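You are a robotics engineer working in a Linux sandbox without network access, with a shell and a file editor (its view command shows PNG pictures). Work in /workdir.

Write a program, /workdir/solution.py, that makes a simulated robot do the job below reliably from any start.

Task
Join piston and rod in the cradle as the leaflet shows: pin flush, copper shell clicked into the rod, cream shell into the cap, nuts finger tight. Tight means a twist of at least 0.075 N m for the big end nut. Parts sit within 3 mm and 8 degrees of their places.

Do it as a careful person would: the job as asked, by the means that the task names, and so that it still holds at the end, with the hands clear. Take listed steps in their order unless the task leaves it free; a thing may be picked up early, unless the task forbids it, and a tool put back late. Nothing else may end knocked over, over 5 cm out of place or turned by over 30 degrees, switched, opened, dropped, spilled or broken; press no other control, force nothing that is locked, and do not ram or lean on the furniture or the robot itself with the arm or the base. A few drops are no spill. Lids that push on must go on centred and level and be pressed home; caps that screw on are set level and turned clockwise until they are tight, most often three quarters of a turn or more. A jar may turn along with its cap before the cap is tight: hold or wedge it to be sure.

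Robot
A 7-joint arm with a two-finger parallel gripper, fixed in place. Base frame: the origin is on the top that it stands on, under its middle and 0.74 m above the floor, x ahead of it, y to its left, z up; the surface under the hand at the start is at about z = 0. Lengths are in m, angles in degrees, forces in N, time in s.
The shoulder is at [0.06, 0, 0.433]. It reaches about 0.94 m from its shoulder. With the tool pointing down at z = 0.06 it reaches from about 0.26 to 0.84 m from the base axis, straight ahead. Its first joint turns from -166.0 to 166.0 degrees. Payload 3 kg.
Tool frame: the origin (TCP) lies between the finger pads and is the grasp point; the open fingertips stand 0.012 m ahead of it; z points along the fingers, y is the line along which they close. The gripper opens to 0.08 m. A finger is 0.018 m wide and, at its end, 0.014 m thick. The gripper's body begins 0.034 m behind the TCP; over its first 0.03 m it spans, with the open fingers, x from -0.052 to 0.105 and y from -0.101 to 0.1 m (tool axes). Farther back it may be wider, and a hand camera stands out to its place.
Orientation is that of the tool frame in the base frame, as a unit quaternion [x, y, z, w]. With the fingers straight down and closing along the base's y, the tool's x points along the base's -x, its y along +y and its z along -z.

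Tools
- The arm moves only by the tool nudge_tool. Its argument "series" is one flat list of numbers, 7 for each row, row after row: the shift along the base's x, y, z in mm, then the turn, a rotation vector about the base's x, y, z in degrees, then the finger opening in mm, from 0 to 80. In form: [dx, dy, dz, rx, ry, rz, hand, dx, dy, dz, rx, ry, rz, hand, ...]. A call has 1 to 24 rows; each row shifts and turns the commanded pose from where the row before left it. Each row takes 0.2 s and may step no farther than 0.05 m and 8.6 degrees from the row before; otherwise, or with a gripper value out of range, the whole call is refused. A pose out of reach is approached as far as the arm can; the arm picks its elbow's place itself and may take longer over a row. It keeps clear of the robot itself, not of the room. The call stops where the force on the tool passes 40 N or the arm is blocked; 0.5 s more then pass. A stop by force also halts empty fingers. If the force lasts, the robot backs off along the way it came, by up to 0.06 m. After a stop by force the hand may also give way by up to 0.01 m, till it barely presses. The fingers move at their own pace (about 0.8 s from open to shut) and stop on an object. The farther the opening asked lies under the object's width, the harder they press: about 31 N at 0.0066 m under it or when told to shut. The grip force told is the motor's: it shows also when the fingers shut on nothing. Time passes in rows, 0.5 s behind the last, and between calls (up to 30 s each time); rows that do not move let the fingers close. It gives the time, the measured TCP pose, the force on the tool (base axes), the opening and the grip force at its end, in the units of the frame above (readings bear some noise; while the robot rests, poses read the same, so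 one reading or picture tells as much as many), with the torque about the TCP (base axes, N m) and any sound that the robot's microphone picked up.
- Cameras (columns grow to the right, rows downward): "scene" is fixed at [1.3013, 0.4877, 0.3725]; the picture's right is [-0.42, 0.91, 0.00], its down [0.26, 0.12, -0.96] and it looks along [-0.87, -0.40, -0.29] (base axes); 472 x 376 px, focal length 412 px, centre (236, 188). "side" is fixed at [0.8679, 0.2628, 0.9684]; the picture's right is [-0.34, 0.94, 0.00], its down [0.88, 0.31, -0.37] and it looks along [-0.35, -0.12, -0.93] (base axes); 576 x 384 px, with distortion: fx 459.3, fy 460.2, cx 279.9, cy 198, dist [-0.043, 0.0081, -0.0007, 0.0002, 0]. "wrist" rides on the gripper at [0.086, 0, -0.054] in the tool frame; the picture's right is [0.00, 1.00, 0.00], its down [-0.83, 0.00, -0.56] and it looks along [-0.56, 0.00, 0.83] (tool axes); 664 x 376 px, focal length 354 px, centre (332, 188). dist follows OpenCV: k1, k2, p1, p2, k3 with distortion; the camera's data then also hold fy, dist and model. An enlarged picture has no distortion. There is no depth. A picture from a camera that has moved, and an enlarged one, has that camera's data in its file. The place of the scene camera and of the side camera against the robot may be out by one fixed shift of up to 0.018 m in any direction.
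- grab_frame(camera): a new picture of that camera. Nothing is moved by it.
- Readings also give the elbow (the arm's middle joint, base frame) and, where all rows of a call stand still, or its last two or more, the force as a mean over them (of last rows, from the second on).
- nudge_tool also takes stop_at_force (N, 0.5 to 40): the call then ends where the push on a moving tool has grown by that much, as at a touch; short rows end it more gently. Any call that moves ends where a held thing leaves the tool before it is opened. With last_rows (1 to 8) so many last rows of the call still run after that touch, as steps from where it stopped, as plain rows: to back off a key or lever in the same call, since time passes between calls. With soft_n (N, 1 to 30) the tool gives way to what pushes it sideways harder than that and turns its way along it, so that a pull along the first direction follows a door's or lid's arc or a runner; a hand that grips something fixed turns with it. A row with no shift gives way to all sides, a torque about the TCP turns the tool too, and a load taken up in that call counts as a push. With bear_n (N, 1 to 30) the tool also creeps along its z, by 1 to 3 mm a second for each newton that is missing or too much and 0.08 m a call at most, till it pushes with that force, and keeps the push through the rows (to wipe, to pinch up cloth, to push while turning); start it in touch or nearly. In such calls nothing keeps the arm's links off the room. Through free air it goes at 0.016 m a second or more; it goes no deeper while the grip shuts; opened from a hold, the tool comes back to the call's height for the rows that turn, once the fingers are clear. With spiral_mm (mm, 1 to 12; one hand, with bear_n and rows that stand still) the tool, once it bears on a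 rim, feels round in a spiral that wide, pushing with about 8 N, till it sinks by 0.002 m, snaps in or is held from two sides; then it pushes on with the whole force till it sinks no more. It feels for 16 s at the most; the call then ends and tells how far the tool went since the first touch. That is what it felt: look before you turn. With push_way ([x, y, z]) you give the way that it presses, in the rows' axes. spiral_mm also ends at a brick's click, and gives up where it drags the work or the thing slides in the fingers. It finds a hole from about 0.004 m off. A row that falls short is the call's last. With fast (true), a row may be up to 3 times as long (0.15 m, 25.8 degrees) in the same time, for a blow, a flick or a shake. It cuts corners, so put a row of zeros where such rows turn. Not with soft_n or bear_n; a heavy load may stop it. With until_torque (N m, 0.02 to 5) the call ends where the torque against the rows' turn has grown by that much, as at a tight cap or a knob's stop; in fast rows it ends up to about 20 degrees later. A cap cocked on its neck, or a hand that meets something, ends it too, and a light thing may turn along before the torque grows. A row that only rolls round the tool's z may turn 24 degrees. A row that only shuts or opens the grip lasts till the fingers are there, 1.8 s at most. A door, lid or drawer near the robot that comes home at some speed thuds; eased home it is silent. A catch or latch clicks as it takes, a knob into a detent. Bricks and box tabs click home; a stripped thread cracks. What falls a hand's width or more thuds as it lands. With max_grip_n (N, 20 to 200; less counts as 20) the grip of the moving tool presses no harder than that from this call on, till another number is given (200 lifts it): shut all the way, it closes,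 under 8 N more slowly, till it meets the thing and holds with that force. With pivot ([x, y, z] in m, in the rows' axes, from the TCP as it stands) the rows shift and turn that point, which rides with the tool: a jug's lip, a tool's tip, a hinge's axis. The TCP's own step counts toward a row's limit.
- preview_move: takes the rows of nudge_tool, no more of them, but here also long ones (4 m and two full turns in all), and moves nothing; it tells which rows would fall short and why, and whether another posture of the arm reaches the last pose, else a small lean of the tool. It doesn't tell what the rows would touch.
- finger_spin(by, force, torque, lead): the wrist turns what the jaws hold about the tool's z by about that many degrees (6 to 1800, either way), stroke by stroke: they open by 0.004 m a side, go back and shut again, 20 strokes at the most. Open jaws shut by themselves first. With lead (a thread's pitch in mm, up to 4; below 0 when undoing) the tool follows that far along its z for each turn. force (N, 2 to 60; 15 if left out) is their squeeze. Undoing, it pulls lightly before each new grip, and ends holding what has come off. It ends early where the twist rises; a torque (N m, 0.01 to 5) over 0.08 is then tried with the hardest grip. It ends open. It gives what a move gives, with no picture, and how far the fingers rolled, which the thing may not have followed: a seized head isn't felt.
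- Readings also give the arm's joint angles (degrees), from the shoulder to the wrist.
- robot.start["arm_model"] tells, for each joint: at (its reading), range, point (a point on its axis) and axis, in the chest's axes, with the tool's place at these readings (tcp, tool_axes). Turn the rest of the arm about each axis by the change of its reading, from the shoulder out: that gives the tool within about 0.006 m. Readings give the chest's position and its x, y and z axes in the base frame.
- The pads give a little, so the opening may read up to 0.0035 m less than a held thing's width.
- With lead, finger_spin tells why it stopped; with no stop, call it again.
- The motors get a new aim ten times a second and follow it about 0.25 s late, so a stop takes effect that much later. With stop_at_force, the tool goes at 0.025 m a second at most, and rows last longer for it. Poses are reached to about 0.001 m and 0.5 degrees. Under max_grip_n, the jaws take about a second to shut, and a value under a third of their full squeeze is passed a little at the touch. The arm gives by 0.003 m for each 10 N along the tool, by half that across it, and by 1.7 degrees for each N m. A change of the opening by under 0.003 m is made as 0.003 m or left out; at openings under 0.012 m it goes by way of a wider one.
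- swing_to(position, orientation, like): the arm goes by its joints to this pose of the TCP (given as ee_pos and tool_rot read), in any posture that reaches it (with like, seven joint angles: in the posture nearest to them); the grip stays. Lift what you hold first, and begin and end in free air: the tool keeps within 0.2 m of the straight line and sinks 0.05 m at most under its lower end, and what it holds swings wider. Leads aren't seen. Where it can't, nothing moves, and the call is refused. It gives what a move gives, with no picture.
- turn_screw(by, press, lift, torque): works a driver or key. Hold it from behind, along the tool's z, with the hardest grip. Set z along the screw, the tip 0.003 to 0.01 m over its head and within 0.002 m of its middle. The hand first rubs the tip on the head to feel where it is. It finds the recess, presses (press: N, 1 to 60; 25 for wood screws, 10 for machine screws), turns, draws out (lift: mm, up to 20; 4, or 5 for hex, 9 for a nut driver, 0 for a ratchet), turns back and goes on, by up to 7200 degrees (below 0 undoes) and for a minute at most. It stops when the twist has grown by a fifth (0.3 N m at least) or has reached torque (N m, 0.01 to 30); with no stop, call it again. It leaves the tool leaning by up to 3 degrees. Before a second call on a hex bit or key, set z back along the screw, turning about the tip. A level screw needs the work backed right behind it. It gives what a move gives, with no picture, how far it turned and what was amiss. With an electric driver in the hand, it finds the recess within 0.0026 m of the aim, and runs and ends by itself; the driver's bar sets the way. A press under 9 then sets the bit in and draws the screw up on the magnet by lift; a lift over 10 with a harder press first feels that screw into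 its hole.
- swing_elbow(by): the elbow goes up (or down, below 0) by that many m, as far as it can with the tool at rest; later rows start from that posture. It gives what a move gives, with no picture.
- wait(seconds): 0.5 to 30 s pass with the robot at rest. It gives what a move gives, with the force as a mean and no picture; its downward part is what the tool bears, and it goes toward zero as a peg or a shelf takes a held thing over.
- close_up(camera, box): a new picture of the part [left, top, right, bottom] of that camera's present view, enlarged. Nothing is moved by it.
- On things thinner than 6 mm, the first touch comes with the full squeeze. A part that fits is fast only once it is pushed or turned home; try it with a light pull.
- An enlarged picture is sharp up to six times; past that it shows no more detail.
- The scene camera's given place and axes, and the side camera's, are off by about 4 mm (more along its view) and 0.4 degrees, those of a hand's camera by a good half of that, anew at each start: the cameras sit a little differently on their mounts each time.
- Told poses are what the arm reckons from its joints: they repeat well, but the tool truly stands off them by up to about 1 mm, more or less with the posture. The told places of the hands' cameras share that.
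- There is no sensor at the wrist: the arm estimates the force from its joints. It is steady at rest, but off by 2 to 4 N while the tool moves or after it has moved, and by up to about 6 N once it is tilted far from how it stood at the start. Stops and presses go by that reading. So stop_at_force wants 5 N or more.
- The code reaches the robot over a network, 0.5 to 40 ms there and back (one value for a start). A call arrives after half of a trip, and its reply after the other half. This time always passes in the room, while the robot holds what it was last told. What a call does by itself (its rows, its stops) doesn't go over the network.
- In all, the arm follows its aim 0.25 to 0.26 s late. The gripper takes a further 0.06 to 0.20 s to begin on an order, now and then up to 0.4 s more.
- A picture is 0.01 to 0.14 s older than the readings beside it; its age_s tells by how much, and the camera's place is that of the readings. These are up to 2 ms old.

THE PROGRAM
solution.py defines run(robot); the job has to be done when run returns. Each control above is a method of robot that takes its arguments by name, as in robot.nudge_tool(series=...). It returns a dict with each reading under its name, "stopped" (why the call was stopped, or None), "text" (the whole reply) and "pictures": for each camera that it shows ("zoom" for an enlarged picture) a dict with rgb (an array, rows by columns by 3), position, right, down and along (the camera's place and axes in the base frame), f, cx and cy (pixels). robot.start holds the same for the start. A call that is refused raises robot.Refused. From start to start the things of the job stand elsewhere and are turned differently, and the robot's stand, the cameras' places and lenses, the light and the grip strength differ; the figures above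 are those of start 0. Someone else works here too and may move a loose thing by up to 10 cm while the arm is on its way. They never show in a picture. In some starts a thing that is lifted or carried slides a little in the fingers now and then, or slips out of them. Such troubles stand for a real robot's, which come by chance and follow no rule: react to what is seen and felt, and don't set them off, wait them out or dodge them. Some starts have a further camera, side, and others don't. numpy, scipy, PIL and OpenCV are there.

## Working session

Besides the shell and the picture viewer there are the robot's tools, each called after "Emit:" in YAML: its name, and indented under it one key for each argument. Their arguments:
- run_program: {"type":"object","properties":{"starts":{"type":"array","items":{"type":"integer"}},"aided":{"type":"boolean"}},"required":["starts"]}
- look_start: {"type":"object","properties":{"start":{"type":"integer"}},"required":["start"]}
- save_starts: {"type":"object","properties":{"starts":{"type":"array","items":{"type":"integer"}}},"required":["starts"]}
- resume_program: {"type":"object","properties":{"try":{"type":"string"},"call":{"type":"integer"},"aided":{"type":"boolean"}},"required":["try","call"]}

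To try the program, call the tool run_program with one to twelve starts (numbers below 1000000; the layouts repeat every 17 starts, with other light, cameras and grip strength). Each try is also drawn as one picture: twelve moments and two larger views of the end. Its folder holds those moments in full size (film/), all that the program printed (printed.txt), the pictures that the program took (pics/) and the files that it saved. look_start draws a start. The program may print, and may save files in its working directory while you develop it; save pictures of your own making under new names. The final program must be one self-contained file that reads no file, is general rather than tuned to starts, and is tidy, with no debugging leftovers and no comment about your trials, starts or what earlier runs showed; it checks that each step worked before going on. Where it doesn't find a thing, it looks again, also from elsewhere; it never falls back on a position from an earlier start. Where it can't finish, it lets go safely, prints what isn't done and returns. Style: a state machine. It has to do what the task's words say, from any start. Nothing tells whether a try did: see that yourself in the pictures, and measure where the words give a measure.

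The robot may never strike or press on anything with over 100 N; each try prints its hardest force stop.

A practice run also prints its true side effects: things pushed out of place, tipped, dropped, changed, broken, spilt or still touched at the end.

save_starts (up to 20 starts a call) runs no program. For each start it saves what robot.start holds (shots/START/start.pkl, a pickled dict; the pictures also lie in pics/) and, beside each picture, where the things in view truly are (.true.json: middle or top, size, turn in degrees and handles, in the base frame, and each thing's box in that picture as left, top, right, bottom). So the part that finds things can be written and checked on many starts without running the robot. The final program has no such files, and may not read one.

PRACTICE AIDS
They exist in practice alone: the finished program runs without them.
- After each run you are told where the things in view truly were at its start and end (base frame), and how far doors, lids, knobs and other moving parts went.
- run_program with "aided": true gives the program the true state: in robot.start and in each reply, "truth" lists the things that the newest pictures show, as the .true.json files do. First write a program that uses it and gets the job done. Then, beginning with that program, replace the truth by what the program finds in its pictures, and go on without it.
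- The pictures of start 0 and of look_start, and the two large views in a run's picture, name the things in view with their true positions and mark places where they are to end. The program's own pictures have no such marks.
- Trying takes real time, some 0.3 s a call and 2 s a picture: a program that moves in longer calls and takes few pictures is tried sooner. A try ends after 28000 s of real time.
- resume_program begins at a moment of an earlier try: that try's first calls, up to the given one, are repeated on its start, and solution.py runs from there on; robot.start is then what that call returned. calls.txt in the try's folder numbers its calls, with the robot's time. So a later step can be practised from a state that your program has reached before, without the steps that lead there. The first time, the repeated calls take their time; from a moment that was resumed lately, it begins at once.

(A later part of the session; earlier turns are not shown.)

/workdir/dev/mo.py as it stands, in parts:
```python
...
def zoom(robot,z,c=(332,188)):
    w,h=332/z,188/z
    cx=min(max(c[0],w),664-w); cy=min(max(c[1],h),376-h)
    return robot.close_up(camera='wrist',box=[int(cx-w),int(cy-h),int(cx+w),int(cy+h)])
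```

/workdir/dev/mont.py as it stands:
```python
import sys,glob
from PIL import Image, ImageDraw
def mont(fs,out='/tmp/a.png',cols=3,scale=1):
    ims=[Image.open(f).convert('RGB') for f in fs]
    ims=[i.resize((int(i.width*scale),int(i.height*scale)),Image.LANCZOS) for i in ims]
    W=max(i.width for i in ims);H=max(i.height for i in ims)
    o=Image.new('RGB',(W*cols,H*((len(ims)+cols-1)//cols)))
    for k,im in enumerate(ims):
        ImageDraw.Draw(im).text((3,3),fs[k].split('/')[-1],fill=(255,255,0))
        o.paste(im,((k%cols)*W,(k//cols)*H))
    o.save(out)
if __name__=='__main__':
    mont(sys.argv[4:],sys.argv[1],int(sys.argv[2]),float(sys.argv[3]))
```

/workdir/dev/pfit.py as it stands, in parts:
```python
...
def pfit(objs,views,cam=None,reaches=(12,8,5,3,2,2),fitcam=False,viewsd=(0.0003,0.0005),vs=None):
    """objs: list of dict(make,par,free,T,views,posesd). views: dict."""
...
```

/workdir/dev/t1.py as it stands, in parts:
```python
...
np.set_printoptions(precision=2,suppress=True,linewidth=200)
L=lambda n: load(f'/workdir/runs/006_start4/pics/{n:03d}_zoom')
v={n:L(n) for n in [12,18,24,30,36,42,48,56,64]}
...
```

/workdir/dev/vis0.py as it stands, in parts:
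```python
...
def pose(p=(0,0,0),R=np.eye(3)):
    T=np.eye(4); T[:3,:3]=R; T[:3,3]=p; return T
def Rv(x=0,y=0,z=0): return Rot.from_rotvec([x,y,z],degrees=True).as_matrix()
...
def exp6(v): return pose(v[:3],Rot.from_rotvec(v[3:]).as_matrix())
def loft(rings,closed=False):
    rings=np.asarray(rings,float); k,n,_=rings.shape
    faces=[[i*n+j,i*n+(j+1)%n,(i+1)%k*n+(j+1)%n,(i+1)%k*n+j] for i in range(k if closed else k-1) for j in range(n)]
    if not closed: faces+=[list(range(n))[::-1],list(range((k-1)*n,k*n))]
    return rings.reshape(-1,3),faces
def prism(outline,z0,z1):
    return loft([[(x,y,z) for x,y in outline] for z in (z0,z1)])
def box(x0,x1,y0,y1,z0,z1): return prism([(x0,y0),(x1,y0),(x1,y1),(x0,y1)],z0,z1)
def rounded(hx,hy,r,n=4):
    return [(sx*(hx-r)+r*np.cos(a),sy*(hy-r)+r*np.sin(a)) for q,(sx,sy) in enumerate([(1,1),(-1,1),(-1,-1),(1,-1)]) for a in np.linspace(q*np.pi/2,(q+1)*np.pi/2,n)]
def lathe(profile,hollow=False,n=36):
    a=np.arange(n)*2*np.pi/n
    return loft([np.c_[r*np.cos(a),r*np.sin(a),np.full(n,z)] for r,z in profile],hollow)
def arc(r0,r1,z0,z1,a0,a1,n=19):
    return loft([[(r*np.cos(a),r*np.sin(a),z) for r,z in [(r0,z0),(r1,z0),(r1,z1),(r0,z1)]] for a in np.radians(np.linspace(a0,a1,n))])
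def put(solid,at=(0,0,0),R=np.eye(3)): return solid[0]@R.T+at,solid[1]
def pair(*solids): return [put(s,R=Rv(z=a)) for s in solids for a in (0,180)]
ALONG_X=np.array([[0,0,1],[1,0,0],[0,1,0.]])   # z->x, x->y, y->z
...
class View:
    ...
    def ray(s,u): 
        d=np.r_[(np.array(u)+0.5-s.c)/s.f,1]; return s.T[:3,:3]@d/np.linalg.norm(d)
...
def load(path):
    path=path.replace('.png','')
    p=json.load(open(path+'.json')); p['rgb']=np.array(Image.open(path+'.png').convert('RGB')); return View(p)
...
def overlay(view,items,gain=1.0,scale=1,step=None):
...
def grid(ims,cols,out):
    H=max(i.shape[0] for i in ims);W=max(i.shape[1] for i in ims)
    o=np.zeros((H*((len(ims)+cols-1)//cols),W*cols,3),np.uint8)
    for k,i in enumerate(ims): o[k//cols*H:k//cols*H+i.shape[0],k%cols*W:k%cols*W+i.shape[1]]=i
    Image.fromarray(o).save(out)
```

Emit:
run_program:
  starts: [4]
  aided: true

```text
start 4: the program ran to its end; ended at 138 s after 113 calls; force stops 0; side effects: none; picture: runs/007_start4/film.png
truly, at the start (base frame, m): slipper piston middle [0.262, 0.134, 0.036], turned 45.0 degrees; forged rod middle [0.344, 0.068, 0.022], turned -52.0 degrees; bright piston pin middle [0.569, 0.449, 0.02], turned -42.0 degrees; big end cap middle [0.445, 0.419, 0.027], turned -160.0 degrees; copper rod shell middle [0.591, 0.276, 0.023], turned -63.0 degrees; cream cap shell middle [0.465, 0.108, 0.023], turned 58.0 degrees; big end nut middle [0.57, 0.155, 0.007], turned 156.0 degrees; big end nut middle [0.515, 0.418, 0.019], turned -18.0 degrees; piston cradle middle [0.414, 0.279, 0.089], turned 45.0 degrees; piston job board middle [0.428, 0.265, 0.012], turned 45.0 degrees
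truly, at the end (base frame, m): slipper piston middle [0.262, 0.134, 0.036], turned 45.0 degrees; forged rod middle [0.344, 0.068, 0.022], turned -52.0 degrees; bright piston pin middle [0.569, 0.449, 0.02], turned -42.0 degrees; big end cap middle [0.445, 0.419, 0.027], turned -160.0 degrees; copper rod shell middle [0.591, 0.276, 0.023], turned -63.0 degrees; cream cap shell middle [0.465, 0.108, 0.023], turned 58.0 degrees; big end nut middle [0.57, 0.155, 0.007], turned 156.0 degrees; big end nut middle [0.515, 0.418, 0.019], turned -18.0 degrees; piston cradle middle [0.414, 0.279, 0.089], turned 45.0 degrees; piston job board middle [0.428, 0.265, 0.012], turned 45.0 degrees; piston leaflet middle [0.227, 0.453, 0.133], turned 46.0 degrees
-0.0006  0.0002] [43.5, 2.8, -15.2, 143.5, 0.5, 34.0, -107.1] [ 0.0853  0.0004 -0.055 ] [-5.622e-01  2.000e-04  8.270e-01]
cradle -45 56 [ 0.     -0.0003 -0.    ] [-13.2, -17.4, 63.5, 156.4, 27.9, 35.0, 25.4] [ 0.0859  0.0003 -0.055 ] [-0.5625  0.0014  0.8269]
cradle -90 56 [ 0.0001 -0.0002 -0.0006] [-40.9, -15.6, 92.4, 146.1, 27.2, 36.2, 73.9] [ 0.0858 -0.     -0.0554] [-5.608e-01  2.000e-04  8.280e-01]
cradle -135 56 [-0.0002 -0.0003 -0.0002] [-59.4, -31.1, 105.5, 133.4, 43.4, 46.5, 105.4] [ 0.0855 -0.0006 -0.0555] [-5.611e-01 -1.000e-04  8.277e-01]
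cradle 0 110 [-0.0002  0.0004 -0.0001] [-109.1, -65.6, 128.6, 65.3, 27.3, 120.2, -25.5] [ 0.0863  0.0005 -0.0545] [-0.5626  0.0021  0.8267]
cradle -90 90 [0.0002 0.0001 0.0001] [-80.2, -38.4, 97.6, 131.8, 65.7, 85.1, 24.4] [ 0.0866  0.     -0.0546] [-0.563   0.      0.8264]
cradle 90 85 [ 0.0001 -0.0003 -0.0005] [17.2, 0.6, 31.6, 143.6, -42.6, 46.7, -53.3] [ 0.0855  0.0003 -0.0553] [-0.5628  0.001   0.8267]
cradle 60 35 [-0.0001 -0.0006 -0.0003] [40.5, 3.8, -24.2, 150.5, 42.9, 33.4, -126.6] [ 0.085   0.0006 -0.0554] [-0.5619 -0.0013  0.8272]
cradle -20 40 [0.0001 0.0007 0.0002] [74.3, -16.2, -45.9, 171.4, -72.8, 12.9, 73.9] [ 0.0857  0.0002 -0.055 ] [-0.562   0.0009  0.8271]
rod 0 80 [-0.0003 -0.     -0.0003] [45.7, 17.5, -23.6, 155.1, -4.7, 31.2, -19.0] [ 0.0859  0.0005 -0.055 ] [-5.647e-01 -4.000e-04  8.253e-01]
rod -90 85 [-0.0005 -0.0002 -0.0002] [7.7, 16.9, -4.3, 154.1, 40.0, 36.2, 9.8] [ 0.0867 -0.0001 -0.0545] [-5.641e-01  6.000e-04  8.256e-01]
rod -90 56 [0.0004 0.0002 0.0522] [77.4, -7.8, -73.4, 173.7, -40.7, 11.6, 89.3] [ 0.0858 -0.0001 -0.0549] [-0.5616 -0.0009  0.8275]
piston -60 65 [ 0.0002 -0.      0.1476] [81.7, -76.8, -69.2, 173.0, -58.4, 79.4, 88.5] [ 0.0859  0.0002 -0.0548] [-0.5618 -0.0009  0.8272]
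piston 130 45 [-0.0009 -0.0004  0.0004] [47.1, 9.0, -12.5, 168.0, 38.3, 14.6, -178.3] [ 0.0854 -0.0004 -0.0549] [-0.5612  0.0018  0.8277]
piston 170 50 [ 0.0006 -0.0012 -0.0002] [-11.5, 11.0, 31.5, 169.2, -46.0, 10.0, -149.2] [ 0.0859 -0.001  -0.0549] [-5.635e-01  4.000e-04  8.261e-01]
cap 150 50 [ 0.0003 -0.      0.001 ] [36.8, 37.5, 7.7, 108.3, -3.0, 39.5, -149.4] [ 0.0851 -0.0002 -0.0544] [-5.641e-01 -1.000e-04  8.258e-01]
cap 30 80 [0.0002 0.0004 0.0003] [81.1, 41.3, -34.6, 101.0, 12.6, 66.4, -33.3] [ 0.0861  0.0003 -0.0546] [-0.5634  0.0012  0.8261]
cap 160 28 [ 0.0006 -0.0001  0.0012] [31.5, 70.6, 20.0, 48.4, -10.6, 89.6, -159.4] [ 0.0851 -0.0005 -0.0542] [-5.617e-01  3.000e-04  8.274e-01]
```

```bash
cd /workdir/dev; head -12 ../runs/007_start4/printed.txt | cut -c1-200; ls ../runs/007_start4/pics/*zoom.png | xargs -n1 basename | cut -c1-3| tr '\n' ' '; cat > t2.py <<'E'
from pfit import *
import pickle,glob
v={n:load(f'/workdir/runs/006_start4/pics/{n:03d}_zoom') for n in [12,18,24,30,36,42]}
fs=sorted(glob.glob('/workdir/runs/007_start4/pics/*zoom.png'))
for i,f in enumerate(fs[6:17]): v[100+i]=load(f)
def cradle(ph,pz,R,Ri,Rc,top,floor,cb,px,py0,py1,pt,fx,fy0,fy1,fs,ft,fz0,fz1,lx,ly0,ly1,lean):
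    fork=[box(-fx,fx,fy0,fy1,fz0,fz1),prism([(fs,fy0),(fs,ft+2.5),(fs+1.5,ft),(fx,ft),(fx,fy0)],fz0,fz1),prism([(-fs,fy0),(-fs,ft+2.5),(-fs-1.5,ft),(-fx,ft),(-fx,fy0)],fz0,fz1)]
    return [loft([[(x,y,z) for x,y in rounded(h,h,7)] for h,z in [(ph,12),(ph,pz-1),(ph-1,pz)]]),
     lathe([(R,cb),(R,top),(Rc,top),(Ri,top-2),(Ri,floor)]),
     box(-px,px,py0,py1,pz,pt),*[put(s,(0,0,70),Rv(x=-lean)) for s in fork],
     box(-lx,lx,ly0,ly1,pz,pz+0.01)]
par=dict(ph=80,pz=24,R=38,Ri=31.5,Rc=33,top=53,floor=46,cb=46,px=12,py0=55,py1=74,pt=162,fx=17,fy0=37.3,fy1=48,fs=10.4,ft=27,fz0=84,fz1=101,lx=55.3,ly0=-75.3,ly1=-61,lean=7)
o=dict(make=cradle,par=par,free=[p for p in par if p not in ('ph',)],T=pose([0.414,0.279,0],Rv(z=45)),views=list(v),posesd=[.001]*3+[.002]*3)
cam,dv=pfit([o],v,cam=pickle.load(open('cam4.pkl','rb')),fitcam=True,reaches=(12,8,8,5,5,3,2,2),viewsd=(0.0004,0.001))
pickle.dump(cam,open('cam4.pkl','wb'))
grid([overlay(v[k],[(o['shape'],o['Tf'])],1.6) for k in [18,30,36,42,100,102,105,108,110]],3,'/tmp/a.png')
E
python3 t2.py; cd ..; F=($(ls runs/007_start4/pics/*zoom.png)); python3 dev/mont.py /tmp/b.png 3 1 ${F[@]:17:9}
```

```text
0.0801
0.0499
0.02
cradle 0 56 [-0.0002 -0.0006 -0.    ] [20.1, -12.7, 18.2, 161.2, 7.5, 31.3, -13.5] [ 0.0854  0.0006 -0.0551] [-5.638e-01 -7.000e-04  8.259e-01]
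cradle 45 56 [-0.0002 -0.0006  0.0007] [40.3, -6.6, -11.6, 154.9, -3.1, 31.9, -58.6] [ 0.0856  0.0007 -0.0548] [-5.626e-01  4.000e-04  8.267e-01]
cradle 90 56 [-0.     -0.0006  0.0002] [43.5, 2.8, -15.2, 143.5, 0.5, 34.0, -107.1] [ 0.0853  0.0004 -0.055 ] [-5.622e-01  2.000e-04  8.270e-01]
cradle -45 56 [ 0.     -0.0003 -0.    ] [-13.2, -17.4, 63.5, 156.4, 27.9, 35.0, 25.4] [ 0.0859  0.0003 -0.055 ] [-0.5625  0.0014  0.8269]
cradle -90 56 [ 0.0001 -0.0002 -0.0006] [-40.9, -15.6, 92.4, 146.1, 27.2, 36.2, 73.9] [ 0.0858 -0.     -0.0554] [-5.608e-01  2.000e-04  8.280e-01]
cradle -135 56 [-0.0002 -0.0003 -0.0002] [-59.4, -31.1, 105.5, 133.4, 43.4, 46.5, 105.4] [ 0.0855 -0.0006 -0.0555] [-5.611e-01 -1.000e-04  8.277e-01]
cradle 0 110 [-0.0002  0.0004 -0.0001] [-109.1, -65.6, 128.6, 65.3, 27.3, 120.2, -25.5] [ 0.0863  0.0005 -0.0545] [-0.5626  0.0021  0.8267]
cradle -90 90 [0.0002 0.0001 0.0001] [-80.2, -38.4, 97.6, 131.8, 65.7, 85.1, 24.4] [ 0.0866  0.     -0.0546] [-0.563   0.      0.8264]
cradle 90 85 [ 0.0001 -0.0003 -0.0005] [17.2, 0.6, 31.6, 143.6, -42.6, 46.7, -53.3] [ 0.0855  0.0003 -0.0553] [-0.5628  0.001   0.8267]
003 004 007 008 012 013 020 026 032 038 044 049 056 062 068 074 080 086 092 098 104 110 117 123 129 135 med [0.19 0.37 0.27 0.64 0.44 0.73 0.35 0.4  0.29 0.33 0.31 0.37 0.43 0.33 0.17 0.42 0.26]
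cam [-0.76 -2.24  2.78] [ 0.14  0.02 -0.08]
 view 12 [-0.41 -0.25  0.76] [ 0.03 -0.02 -0.  ]
 view 18 [-0.16 -0.07  0.35] [ 0.04 -0.01  0.  ]
 view 24 [-0.1   0.14 -0.07] [-0.02 -0.03 -0.02]
 view 30 [ 0.47  0.7  -0.02] [-0.04  0.04  0.01]
 view 36 [ 0.13 -0.2   0.17] [0.01 0.01 0.  ]
 view 42 [ 0.33 -0.04  0.3 ] [0.   0.02 0.02]
 view 100 [ 0.04 -0.11 -0.27] [-0.   -0.02 -0.01]
 view 101 [-0.23 -0.04 -0.07] [ 0.01 -0.02  0.  ]
 view 102 [ 0.15 -0.2  -0.08] [0.02 0.02 0.01]
 view 103 [0.24 0.08 0.06] [0.01 0.04 0.01]
 view 104 [ 0.03 -0.1  -0.24] [0.01 0.01 0.01]
 view 105 [-0.18 -0.28 -0.49] [ 0.05 -0.02 -0.01]
 view 106 [ 0.15  0.37 -0.38] [-0.07 -0.01 -0.01]
 view 107 [ 0.43 -0.11 -0.32] [-0.01  0.08 -0.01]
 view 108 [0.1  0.34 0.51] [-0.05  0.03  0.  ]
 view 109 [-0.23 -0.37 -0.18] [ 0.04 -0.02  0.01]
 view 110 [-0.77  0.11  0.02] [-0.03 -0.1  -0.02]
d [-0.93  0.89  1.8 ] [-0.02  0.07  0.01]
pz=23.07, R=37.78, Ri=32.13, Rc=32.86, top=52.59, floor=44.04, cb=43.66?, px=11.80, py0=56.10, py1=73.45, pt=159.03, fx=16.87, fy0=37.28?, fy1=48.54?, fs=10.48, ft=28.12?, fz0=83.18?, fz1=98.83, lx=55.07, ly0=-75.06, ly1=-60.73, lean=6.92
```

View /tmp/a.png

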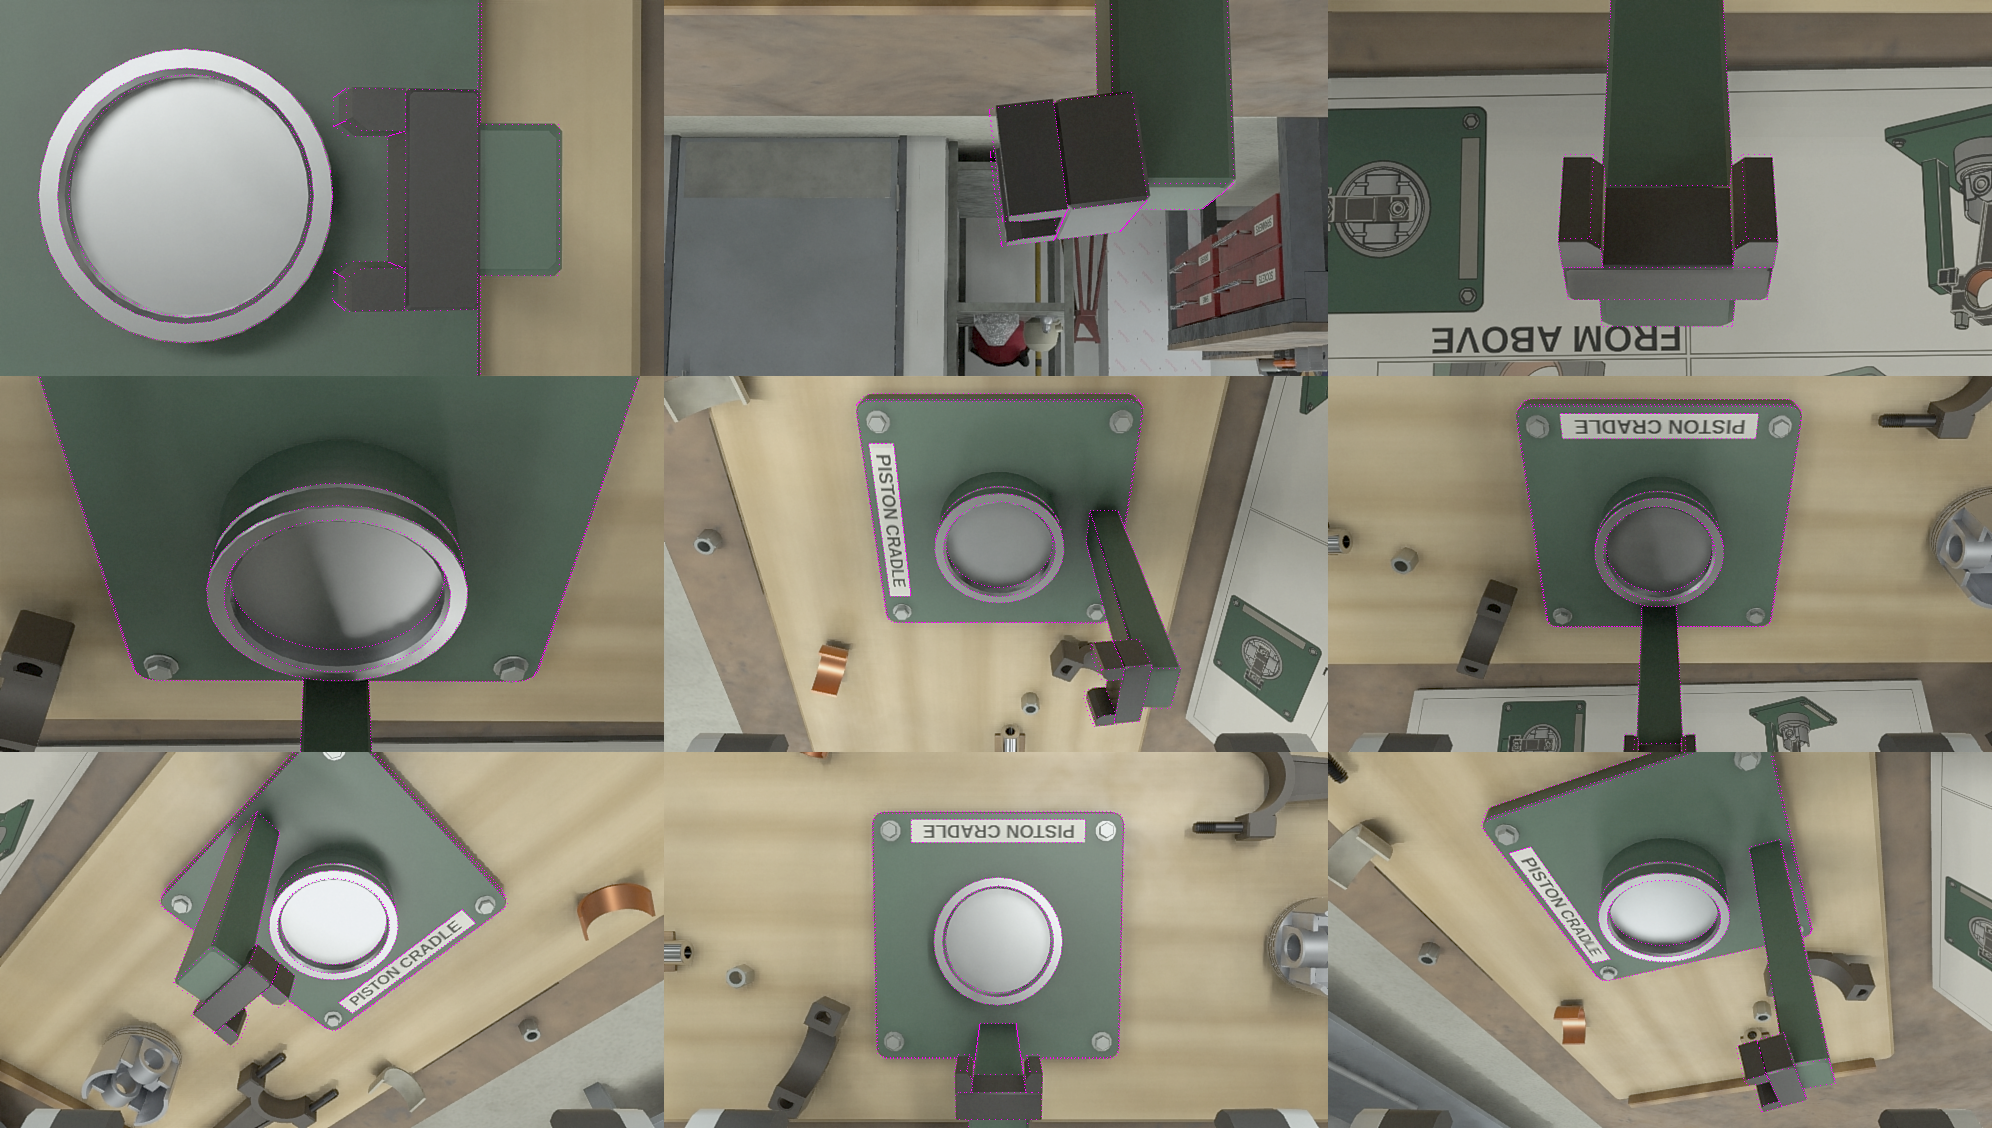

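View /tmp/b.png

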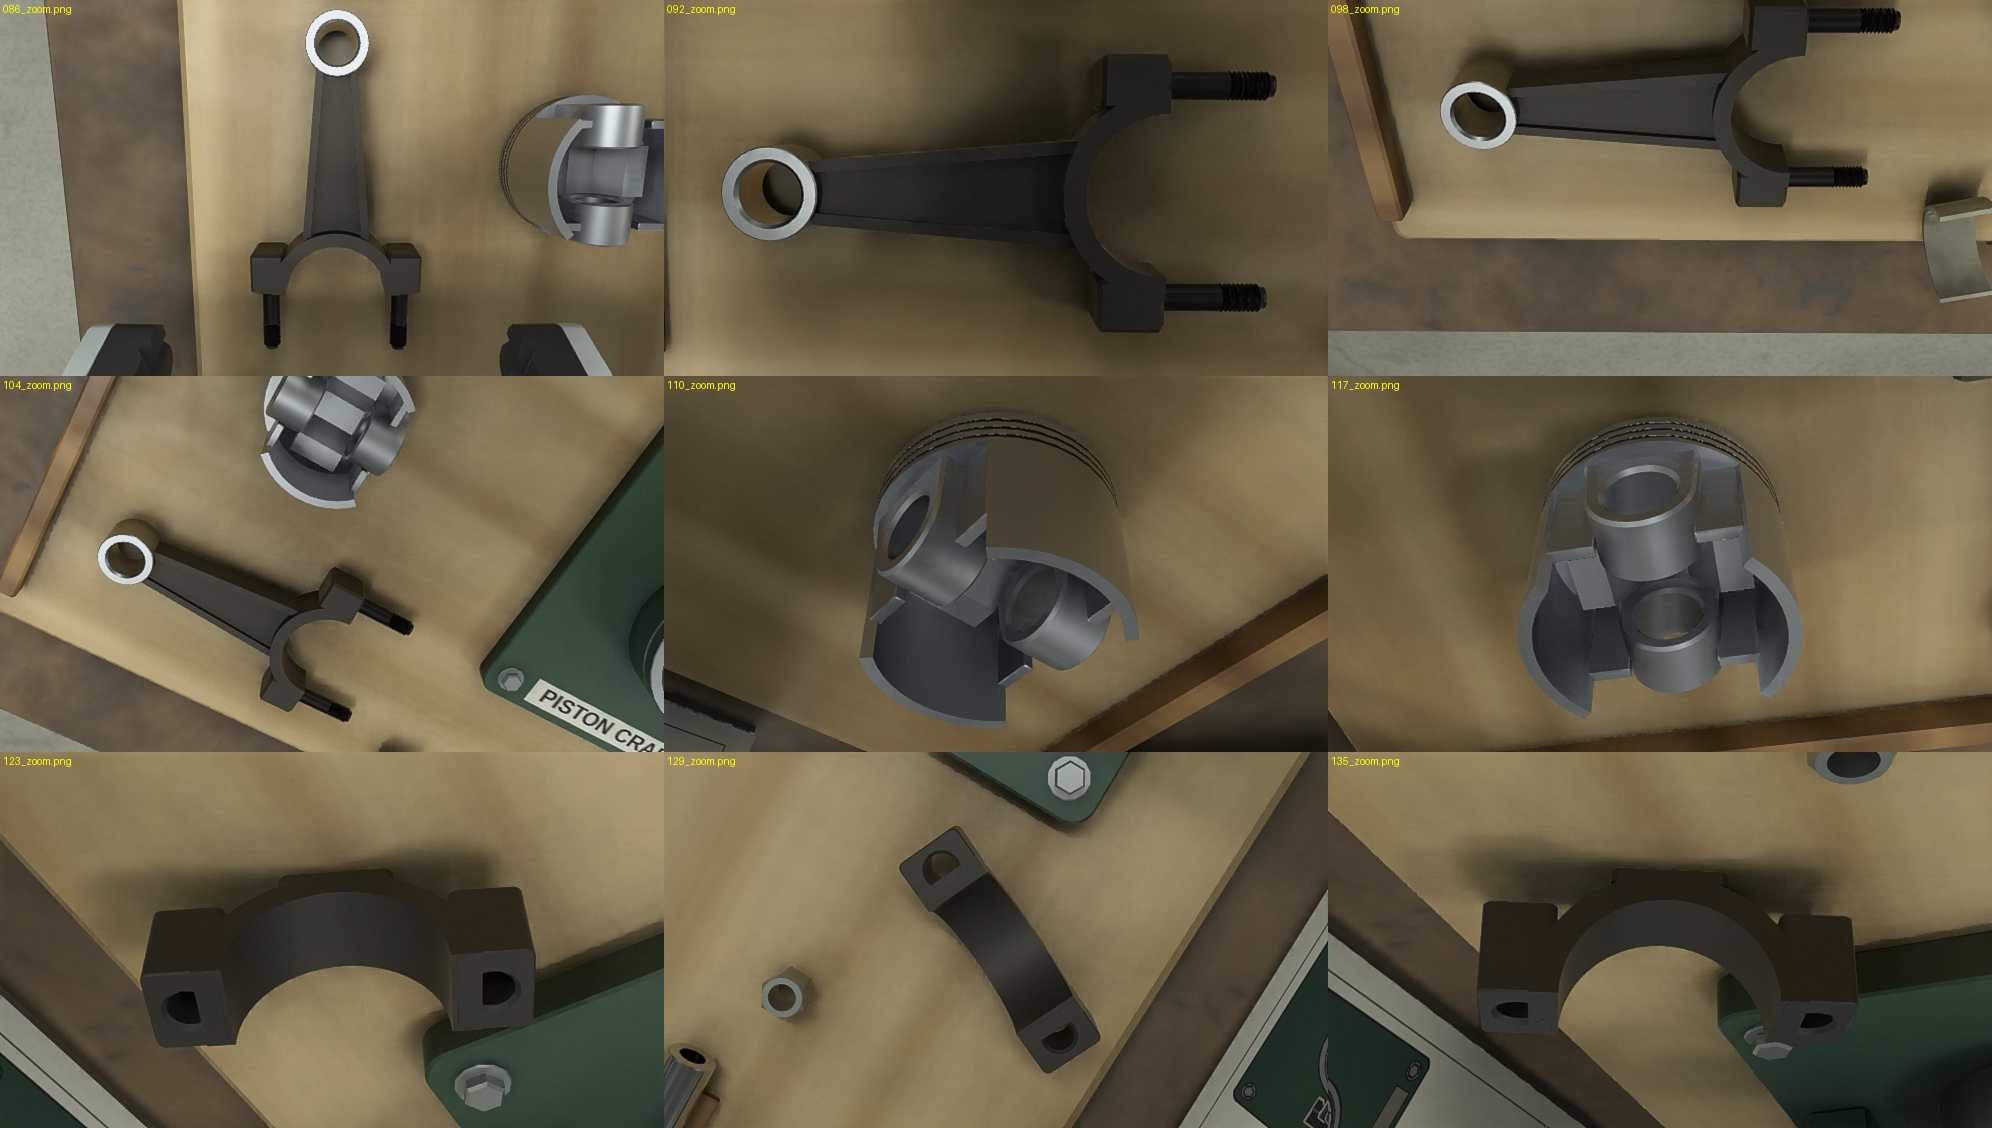

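```bash
cd /workdir/dev; cat > t3.py <<'E'
from pfit import *
import pickle,glob,sys
cam=pickle.load(open('cam4.pkl','rb'))
A=lambda *ns:{f'a{n}':load(f'/workdir/runs/006_start4/pics/{n:03d}_zoom') for n in ns}
B=lambda *ns:{f'b{n}':load(f'/workdir/runs/007_start4/pics/{n:03d}_zoom') for n in ns}
def X(s): return put(s,R=ALONG_X)
def rod(Ro,Ri,sw,w0,w1,th,Lc,bi,bo,bw,by,bh,sy,sr,sl,z0,z1):
    return [X(lathe([(Ri,-sw),(Ro,-sw),(Ro,sw),(Ri,sw)],True)),
      X(prism([(-w0,z0),(w0,z0),(w1,z1),(-w1,z1)],-th,th)),
      put(X(arc(bi,bo,-bw,bw,180,360)),(0,0,Lc)),
      *pair(box(-bw,bw,bi+0.1,by,Lc-bh,Lc),put(lathe([(sr,0),(sr,sl-1),(sr-1,sl)],n=16),(0,sy,Lc)))]
def piston(R,ch,so,si,sa,H,bz,bo,bi,b0,b1,wx0,wx1,wz):
    return [lathe([(R,0),(R,ch)]),*pair(arc(si,so,ch,H,90-sa,90+sa,13),put(X(lathe([(bi,b0),(bo,b0),(bo,b1),(bi,b1)],True)),(0,0,bz)),
      box(wx0,wx1,11,22,ch,wz),box(wx0,wx1,-22,-11,ch,wz))]
def cap(bi,bo,bw,by,bh,py,pz,pw):
    return [X(arc(bi,bo,-bw,bw,0,180)),*pair(box(-bw,bw,bi+0.1,by,0,bh)),box(-pw,pw,-py,py,25,pz)]
def shell(ri,ro,w,a): return [X(arc(ri,ro,-w,w,180+a,360-a))]
def pin(r,h,c,ri): return [X(lathe([(ri,-h),(r-c,-h),(r,-h+c),(r,h-c),(r-c,h),(ri,h)],True))]
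def nut(af,h,c,ro,ri): return [lathe([(af/1.732,-h+c),(af/1.732,h-c)],n=6),lathe([(ri,-h),(ro,-h),(ro,h),(ri,h)],True,n=24)]
which=sys.argv[1]
sd=[.003,.003,.0005,.002,.002,.03]
if which=='rod':
    v={**A(64),**B(86,92,98,104)}
    R=Rv(z=38)@np.array([[0,0,1],[0,-1,0],[1,0,0]])
    o=dict(make=rod,par=dict(Ro=12,Ri=8.2,sw=10,w0=8,w1=14,th=6,Lc=105,bi=22,bo=28,bw=10,by=37,bh=18,sy=29,sr=3.7,sl=30,z0=9,z1=81),T=pose(np.array([0.344,0.068,0.022])-R@[0,0,0.0615],R),posesd=[.0005,.003,.003,.03,.002,.002],fix=['z0','z1'])
if which=='piston':
    v={**A(48,56),**B(110,117,104,86)}
    o=dict(make=piston,par=dict(R=31,ch=13,so=30.7,si=27.7,sa=44,H=47,bz=28,bo=12,bi=8.6,b0=10.5,b1=27,wx0=18,wx1=21,wz=37),T=pose([0.262,0.134,0.012],Rv(z=45)),posesd=sd,fix=[])
if which=='cap':
    v={**A(119,125),**B(123,129,135)}
    o=dict(make=cap,par=dict(bi=22,bo=28,bw=10,by=37.5,bh=20,py=11,pz=30,pw=9),T=pose([0.445,0.419,0.042],Rv(z=20)@Rv(x=180)),posesd=sd,fix=[])
if which=='cream':
    v=A(71,77); o=dict(make=shell,par=dict(ri=20,ro=22,w=10,a=1),T=pose([0.465,0.108,0.034],Rv(z=58)),posesd=sd,fix=[])
if which=='copper':
    v=A(83,89); o=dict(make=shell,par=dict(ri=20,ro=22,w=10,a=1),T=pose([0.591,0.276,0.034],Rv(z=-63)),posesd=sd,fix=[])
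if which=='pin':
    v=A(95,101); o=dict(make=pin,par=dict(r=8,h=27,c=0.6,ri=4.5),T=pose([0.569,0.449,0.02],Rv(z=45)),posesd=sd,fix=[])
if which=='nut':
    v=A(107,113); o=dict(make=nut,par=dict(af=13,h=6.5,c=0.8,ro=6.3,ri=4.3),T=pose([0.57,0.155,0.0065],Rv(z=156+30)),posesd=sd,fix=[])
o['free']=[p for p in o['par'] if p not in o['fix']]; o['views']=list(v)
pfit([o],v,cam=cam,reaches=(20,16,12,8,8,5,5,3,2,2),viewsd=(0.0003,0.0006))
grid([overlay(v[k],[(o['shape'],o['Tf'])],1.8) for k in list(v)[:3]],3,f'/tmp/{which}.png')
E
sed -i 's/for k in keys: print(. view.*/pass/' pfit.py
for w in rod piston cap cream copper pin nut; do echo $w; python3 t3.py $w | grep -v cam; done; python3 mont.py /tmp/a.png 1 1 /tmp/rod.png /tmp/piston.png /tmp/cap.png
```

```text
rod
med [1.01 1.11 0.94 1.07 1.04]
d [-0.98  2.71  0.51] [ 3.08 -0.01 -0.  ]
Ro=11.02, Ri=8.92, sw=10.74, w0=8.62, w1=12.65, th=7.43, Lc=104.89, bi=24.49, bo=27.30, bw=10.96, by=34.02, bh=18.05, sy=29.63, sr=0.83, sl=30.93?
piston
med [0.27 0.26 0.29 0.19 0.42 0.42]
d [-0.4   1.34  3.14] [0.02 0.04 0.03]
R=30.77, ch=8.03, so=31.05, si=27.94, sa=44.02, H=44.20, bz=22.79, bo=12.46, bi=8.19, b0=11.31, b1=26.20, wx0=18.08, wx1=20.98, wz=32.79
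cap
med [0.11 0.22 0.32 0.34 0.39]
d [-0.47  0.07 -0.58] [-0.05  0.   -0.24]
bi=21.67, bo=27.60, bw=10.00, by=37.41, bh=19.54, py=11.88, pz=28.78, pw=9.98
cream
med [0.09 0.11]
d [-0.22  0.36  0.17] [-0.02  0.01  0.31]
ri=19.47, ro=21.54, w=9.83, a=-0.18
copper
med [0.18 0.12]
d [-0.49 -0.2   0.35] [-0.    0.01 -0.52]
ri=19.50, ro=21.53, w=9.81, a=-0.11
pin
med [0.57 0.9 ]
d [0.06 0.76 0.69] [ 0.    0.05 -0.23]
r=7.69, h=26.81, c=-0.03, ri=4.26
nut
med [0.28 0.31]
d [ 0.81 -0.12  0.57] [ 0.01 -0.01  0.21]
af=13.00, h=6.74, c=1.07, ro=6.31, ri=4.34
```

View /tmp/a.png

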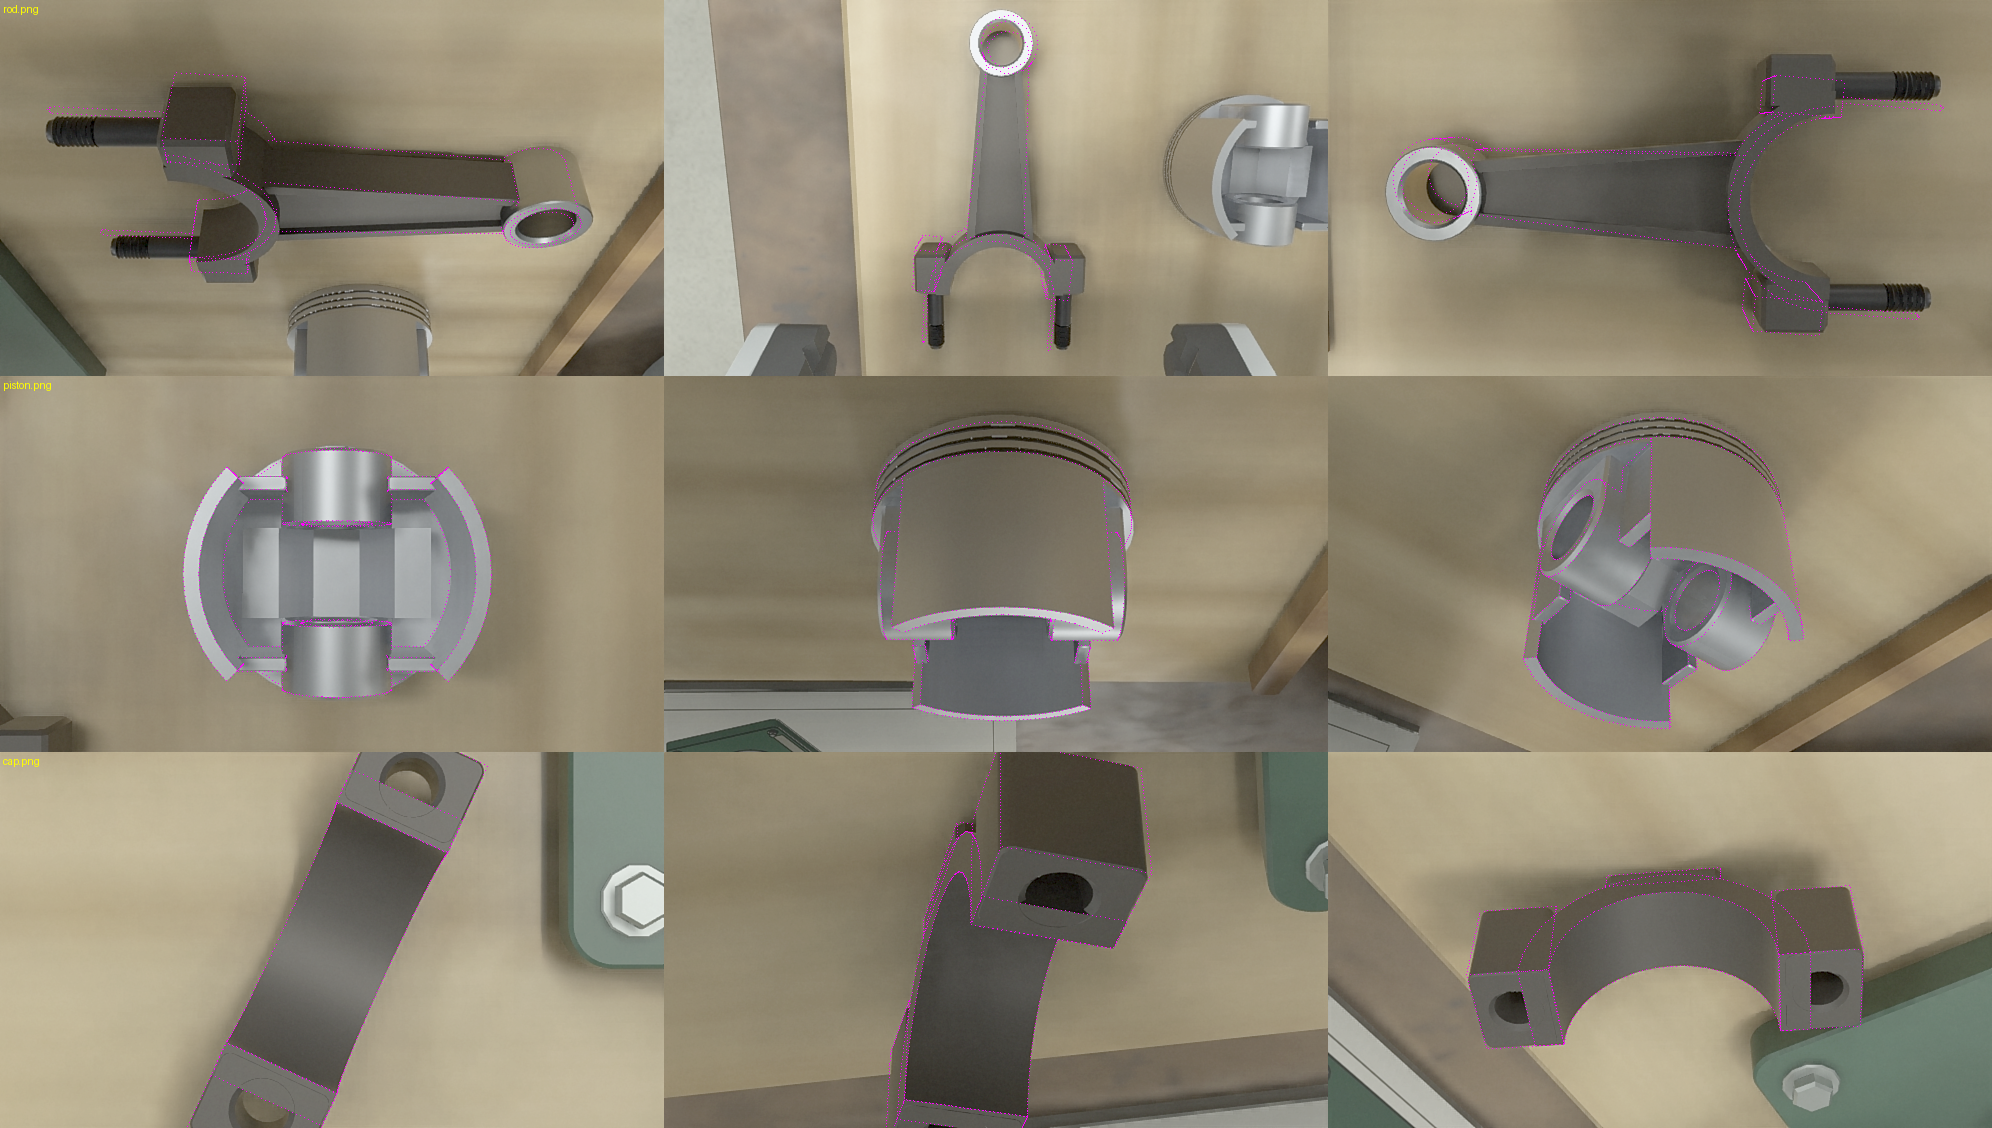

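```bash
cd /workdir/dev; sed -i 's/R=Rv(z=38)@/R=Rv(z=45)@/' t3.py; python3 t3.py rod | grep -v cam
sed -i 's/R=31,ch=13,so=30.7,si=27.7,sa=44,H=47,bz=28,bo=12,bi=8.6,b0=10.5,b1=27,wx0=18,wx1=21,wz=37),T=pose(\[0.262,0.134,0.012\],Rv(z=45)),posesd=sd,fix=\[\]/R=31,ch=13,so=31,si=28,sa=44,H=47,bz=25.6,bo=12.5,bi=8.2,b0=11.3,b1=26.2,wx0=18,wx1=21,wz=35.6),T=pose([0.261,0.1347,0.012],Rv(z=45)),posesd=sd,fix=["H"]/' t3.py; python3 t3.py piston | grep -v cam
cat > t4.py <<'E'
from pfit import *
import pickle,glob,sys
cam=pickle.load(open('cam4.pkl','rb'))
# views in the tool frame with the mean told mount
CAM_R=Rot.from_matrix(np.array([[0,1,0],[-0.8267,0,-0.5626],[-0.5626,0,0.8267]]).T).as_matrix()
M=pose([0.0857,0,-0.0548],CAM_R)
v={}
for n in [3,4,7,8,12,13]:
    v[n]=load(f'/workdir/runs/007_start4/pics/{n:03d}_zoom'); v[n].told=M; v[n].T=M@exp6(cam)
def onx(k,u,x):
    d=v[k].ray(u); return (v[k].T[:3,3]+d*(x-v[k].T[0,3])/d[0])*1000
ims=[np.clip(255*(v[k].rgb/255.)**(1/1.8),0,255).astype(np.uint8) for k in v]
grid(ims,2,'/tmp/b.png')
E
python3 t4.py; python3 mont.py /tmp/a.png 1 1 /tmp/rod.png
```

```text
med [0.24 0.25 0.3  0.23 0.28]
d [ 0.24 -1.6   0.49] [0.01 0.03 0.04]
Ro=12.27, Ri=8.80, sw=9.85, w0=8.48, w1=14.45, th=6.48, Lc=104.62, bi=21.65, bo=27.57, bw=9.98, by=36.39, bh=17.44, sy=29.51, sr=3.69, sl=29.31
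med [0.28 0.27 0.28 0.23 0.46 0.36]
d [-0.06 -0.11  0.95] [0.03 0.03 0.03]
R=30.65, ch=11.09, so=30.94, si=27.85, sa=44.02, bz=25.66, bo=12.42, bi=8.15, b0=11.27, b1=26.10, wx0=18.04, wx1=20.82, wz=35.54
```

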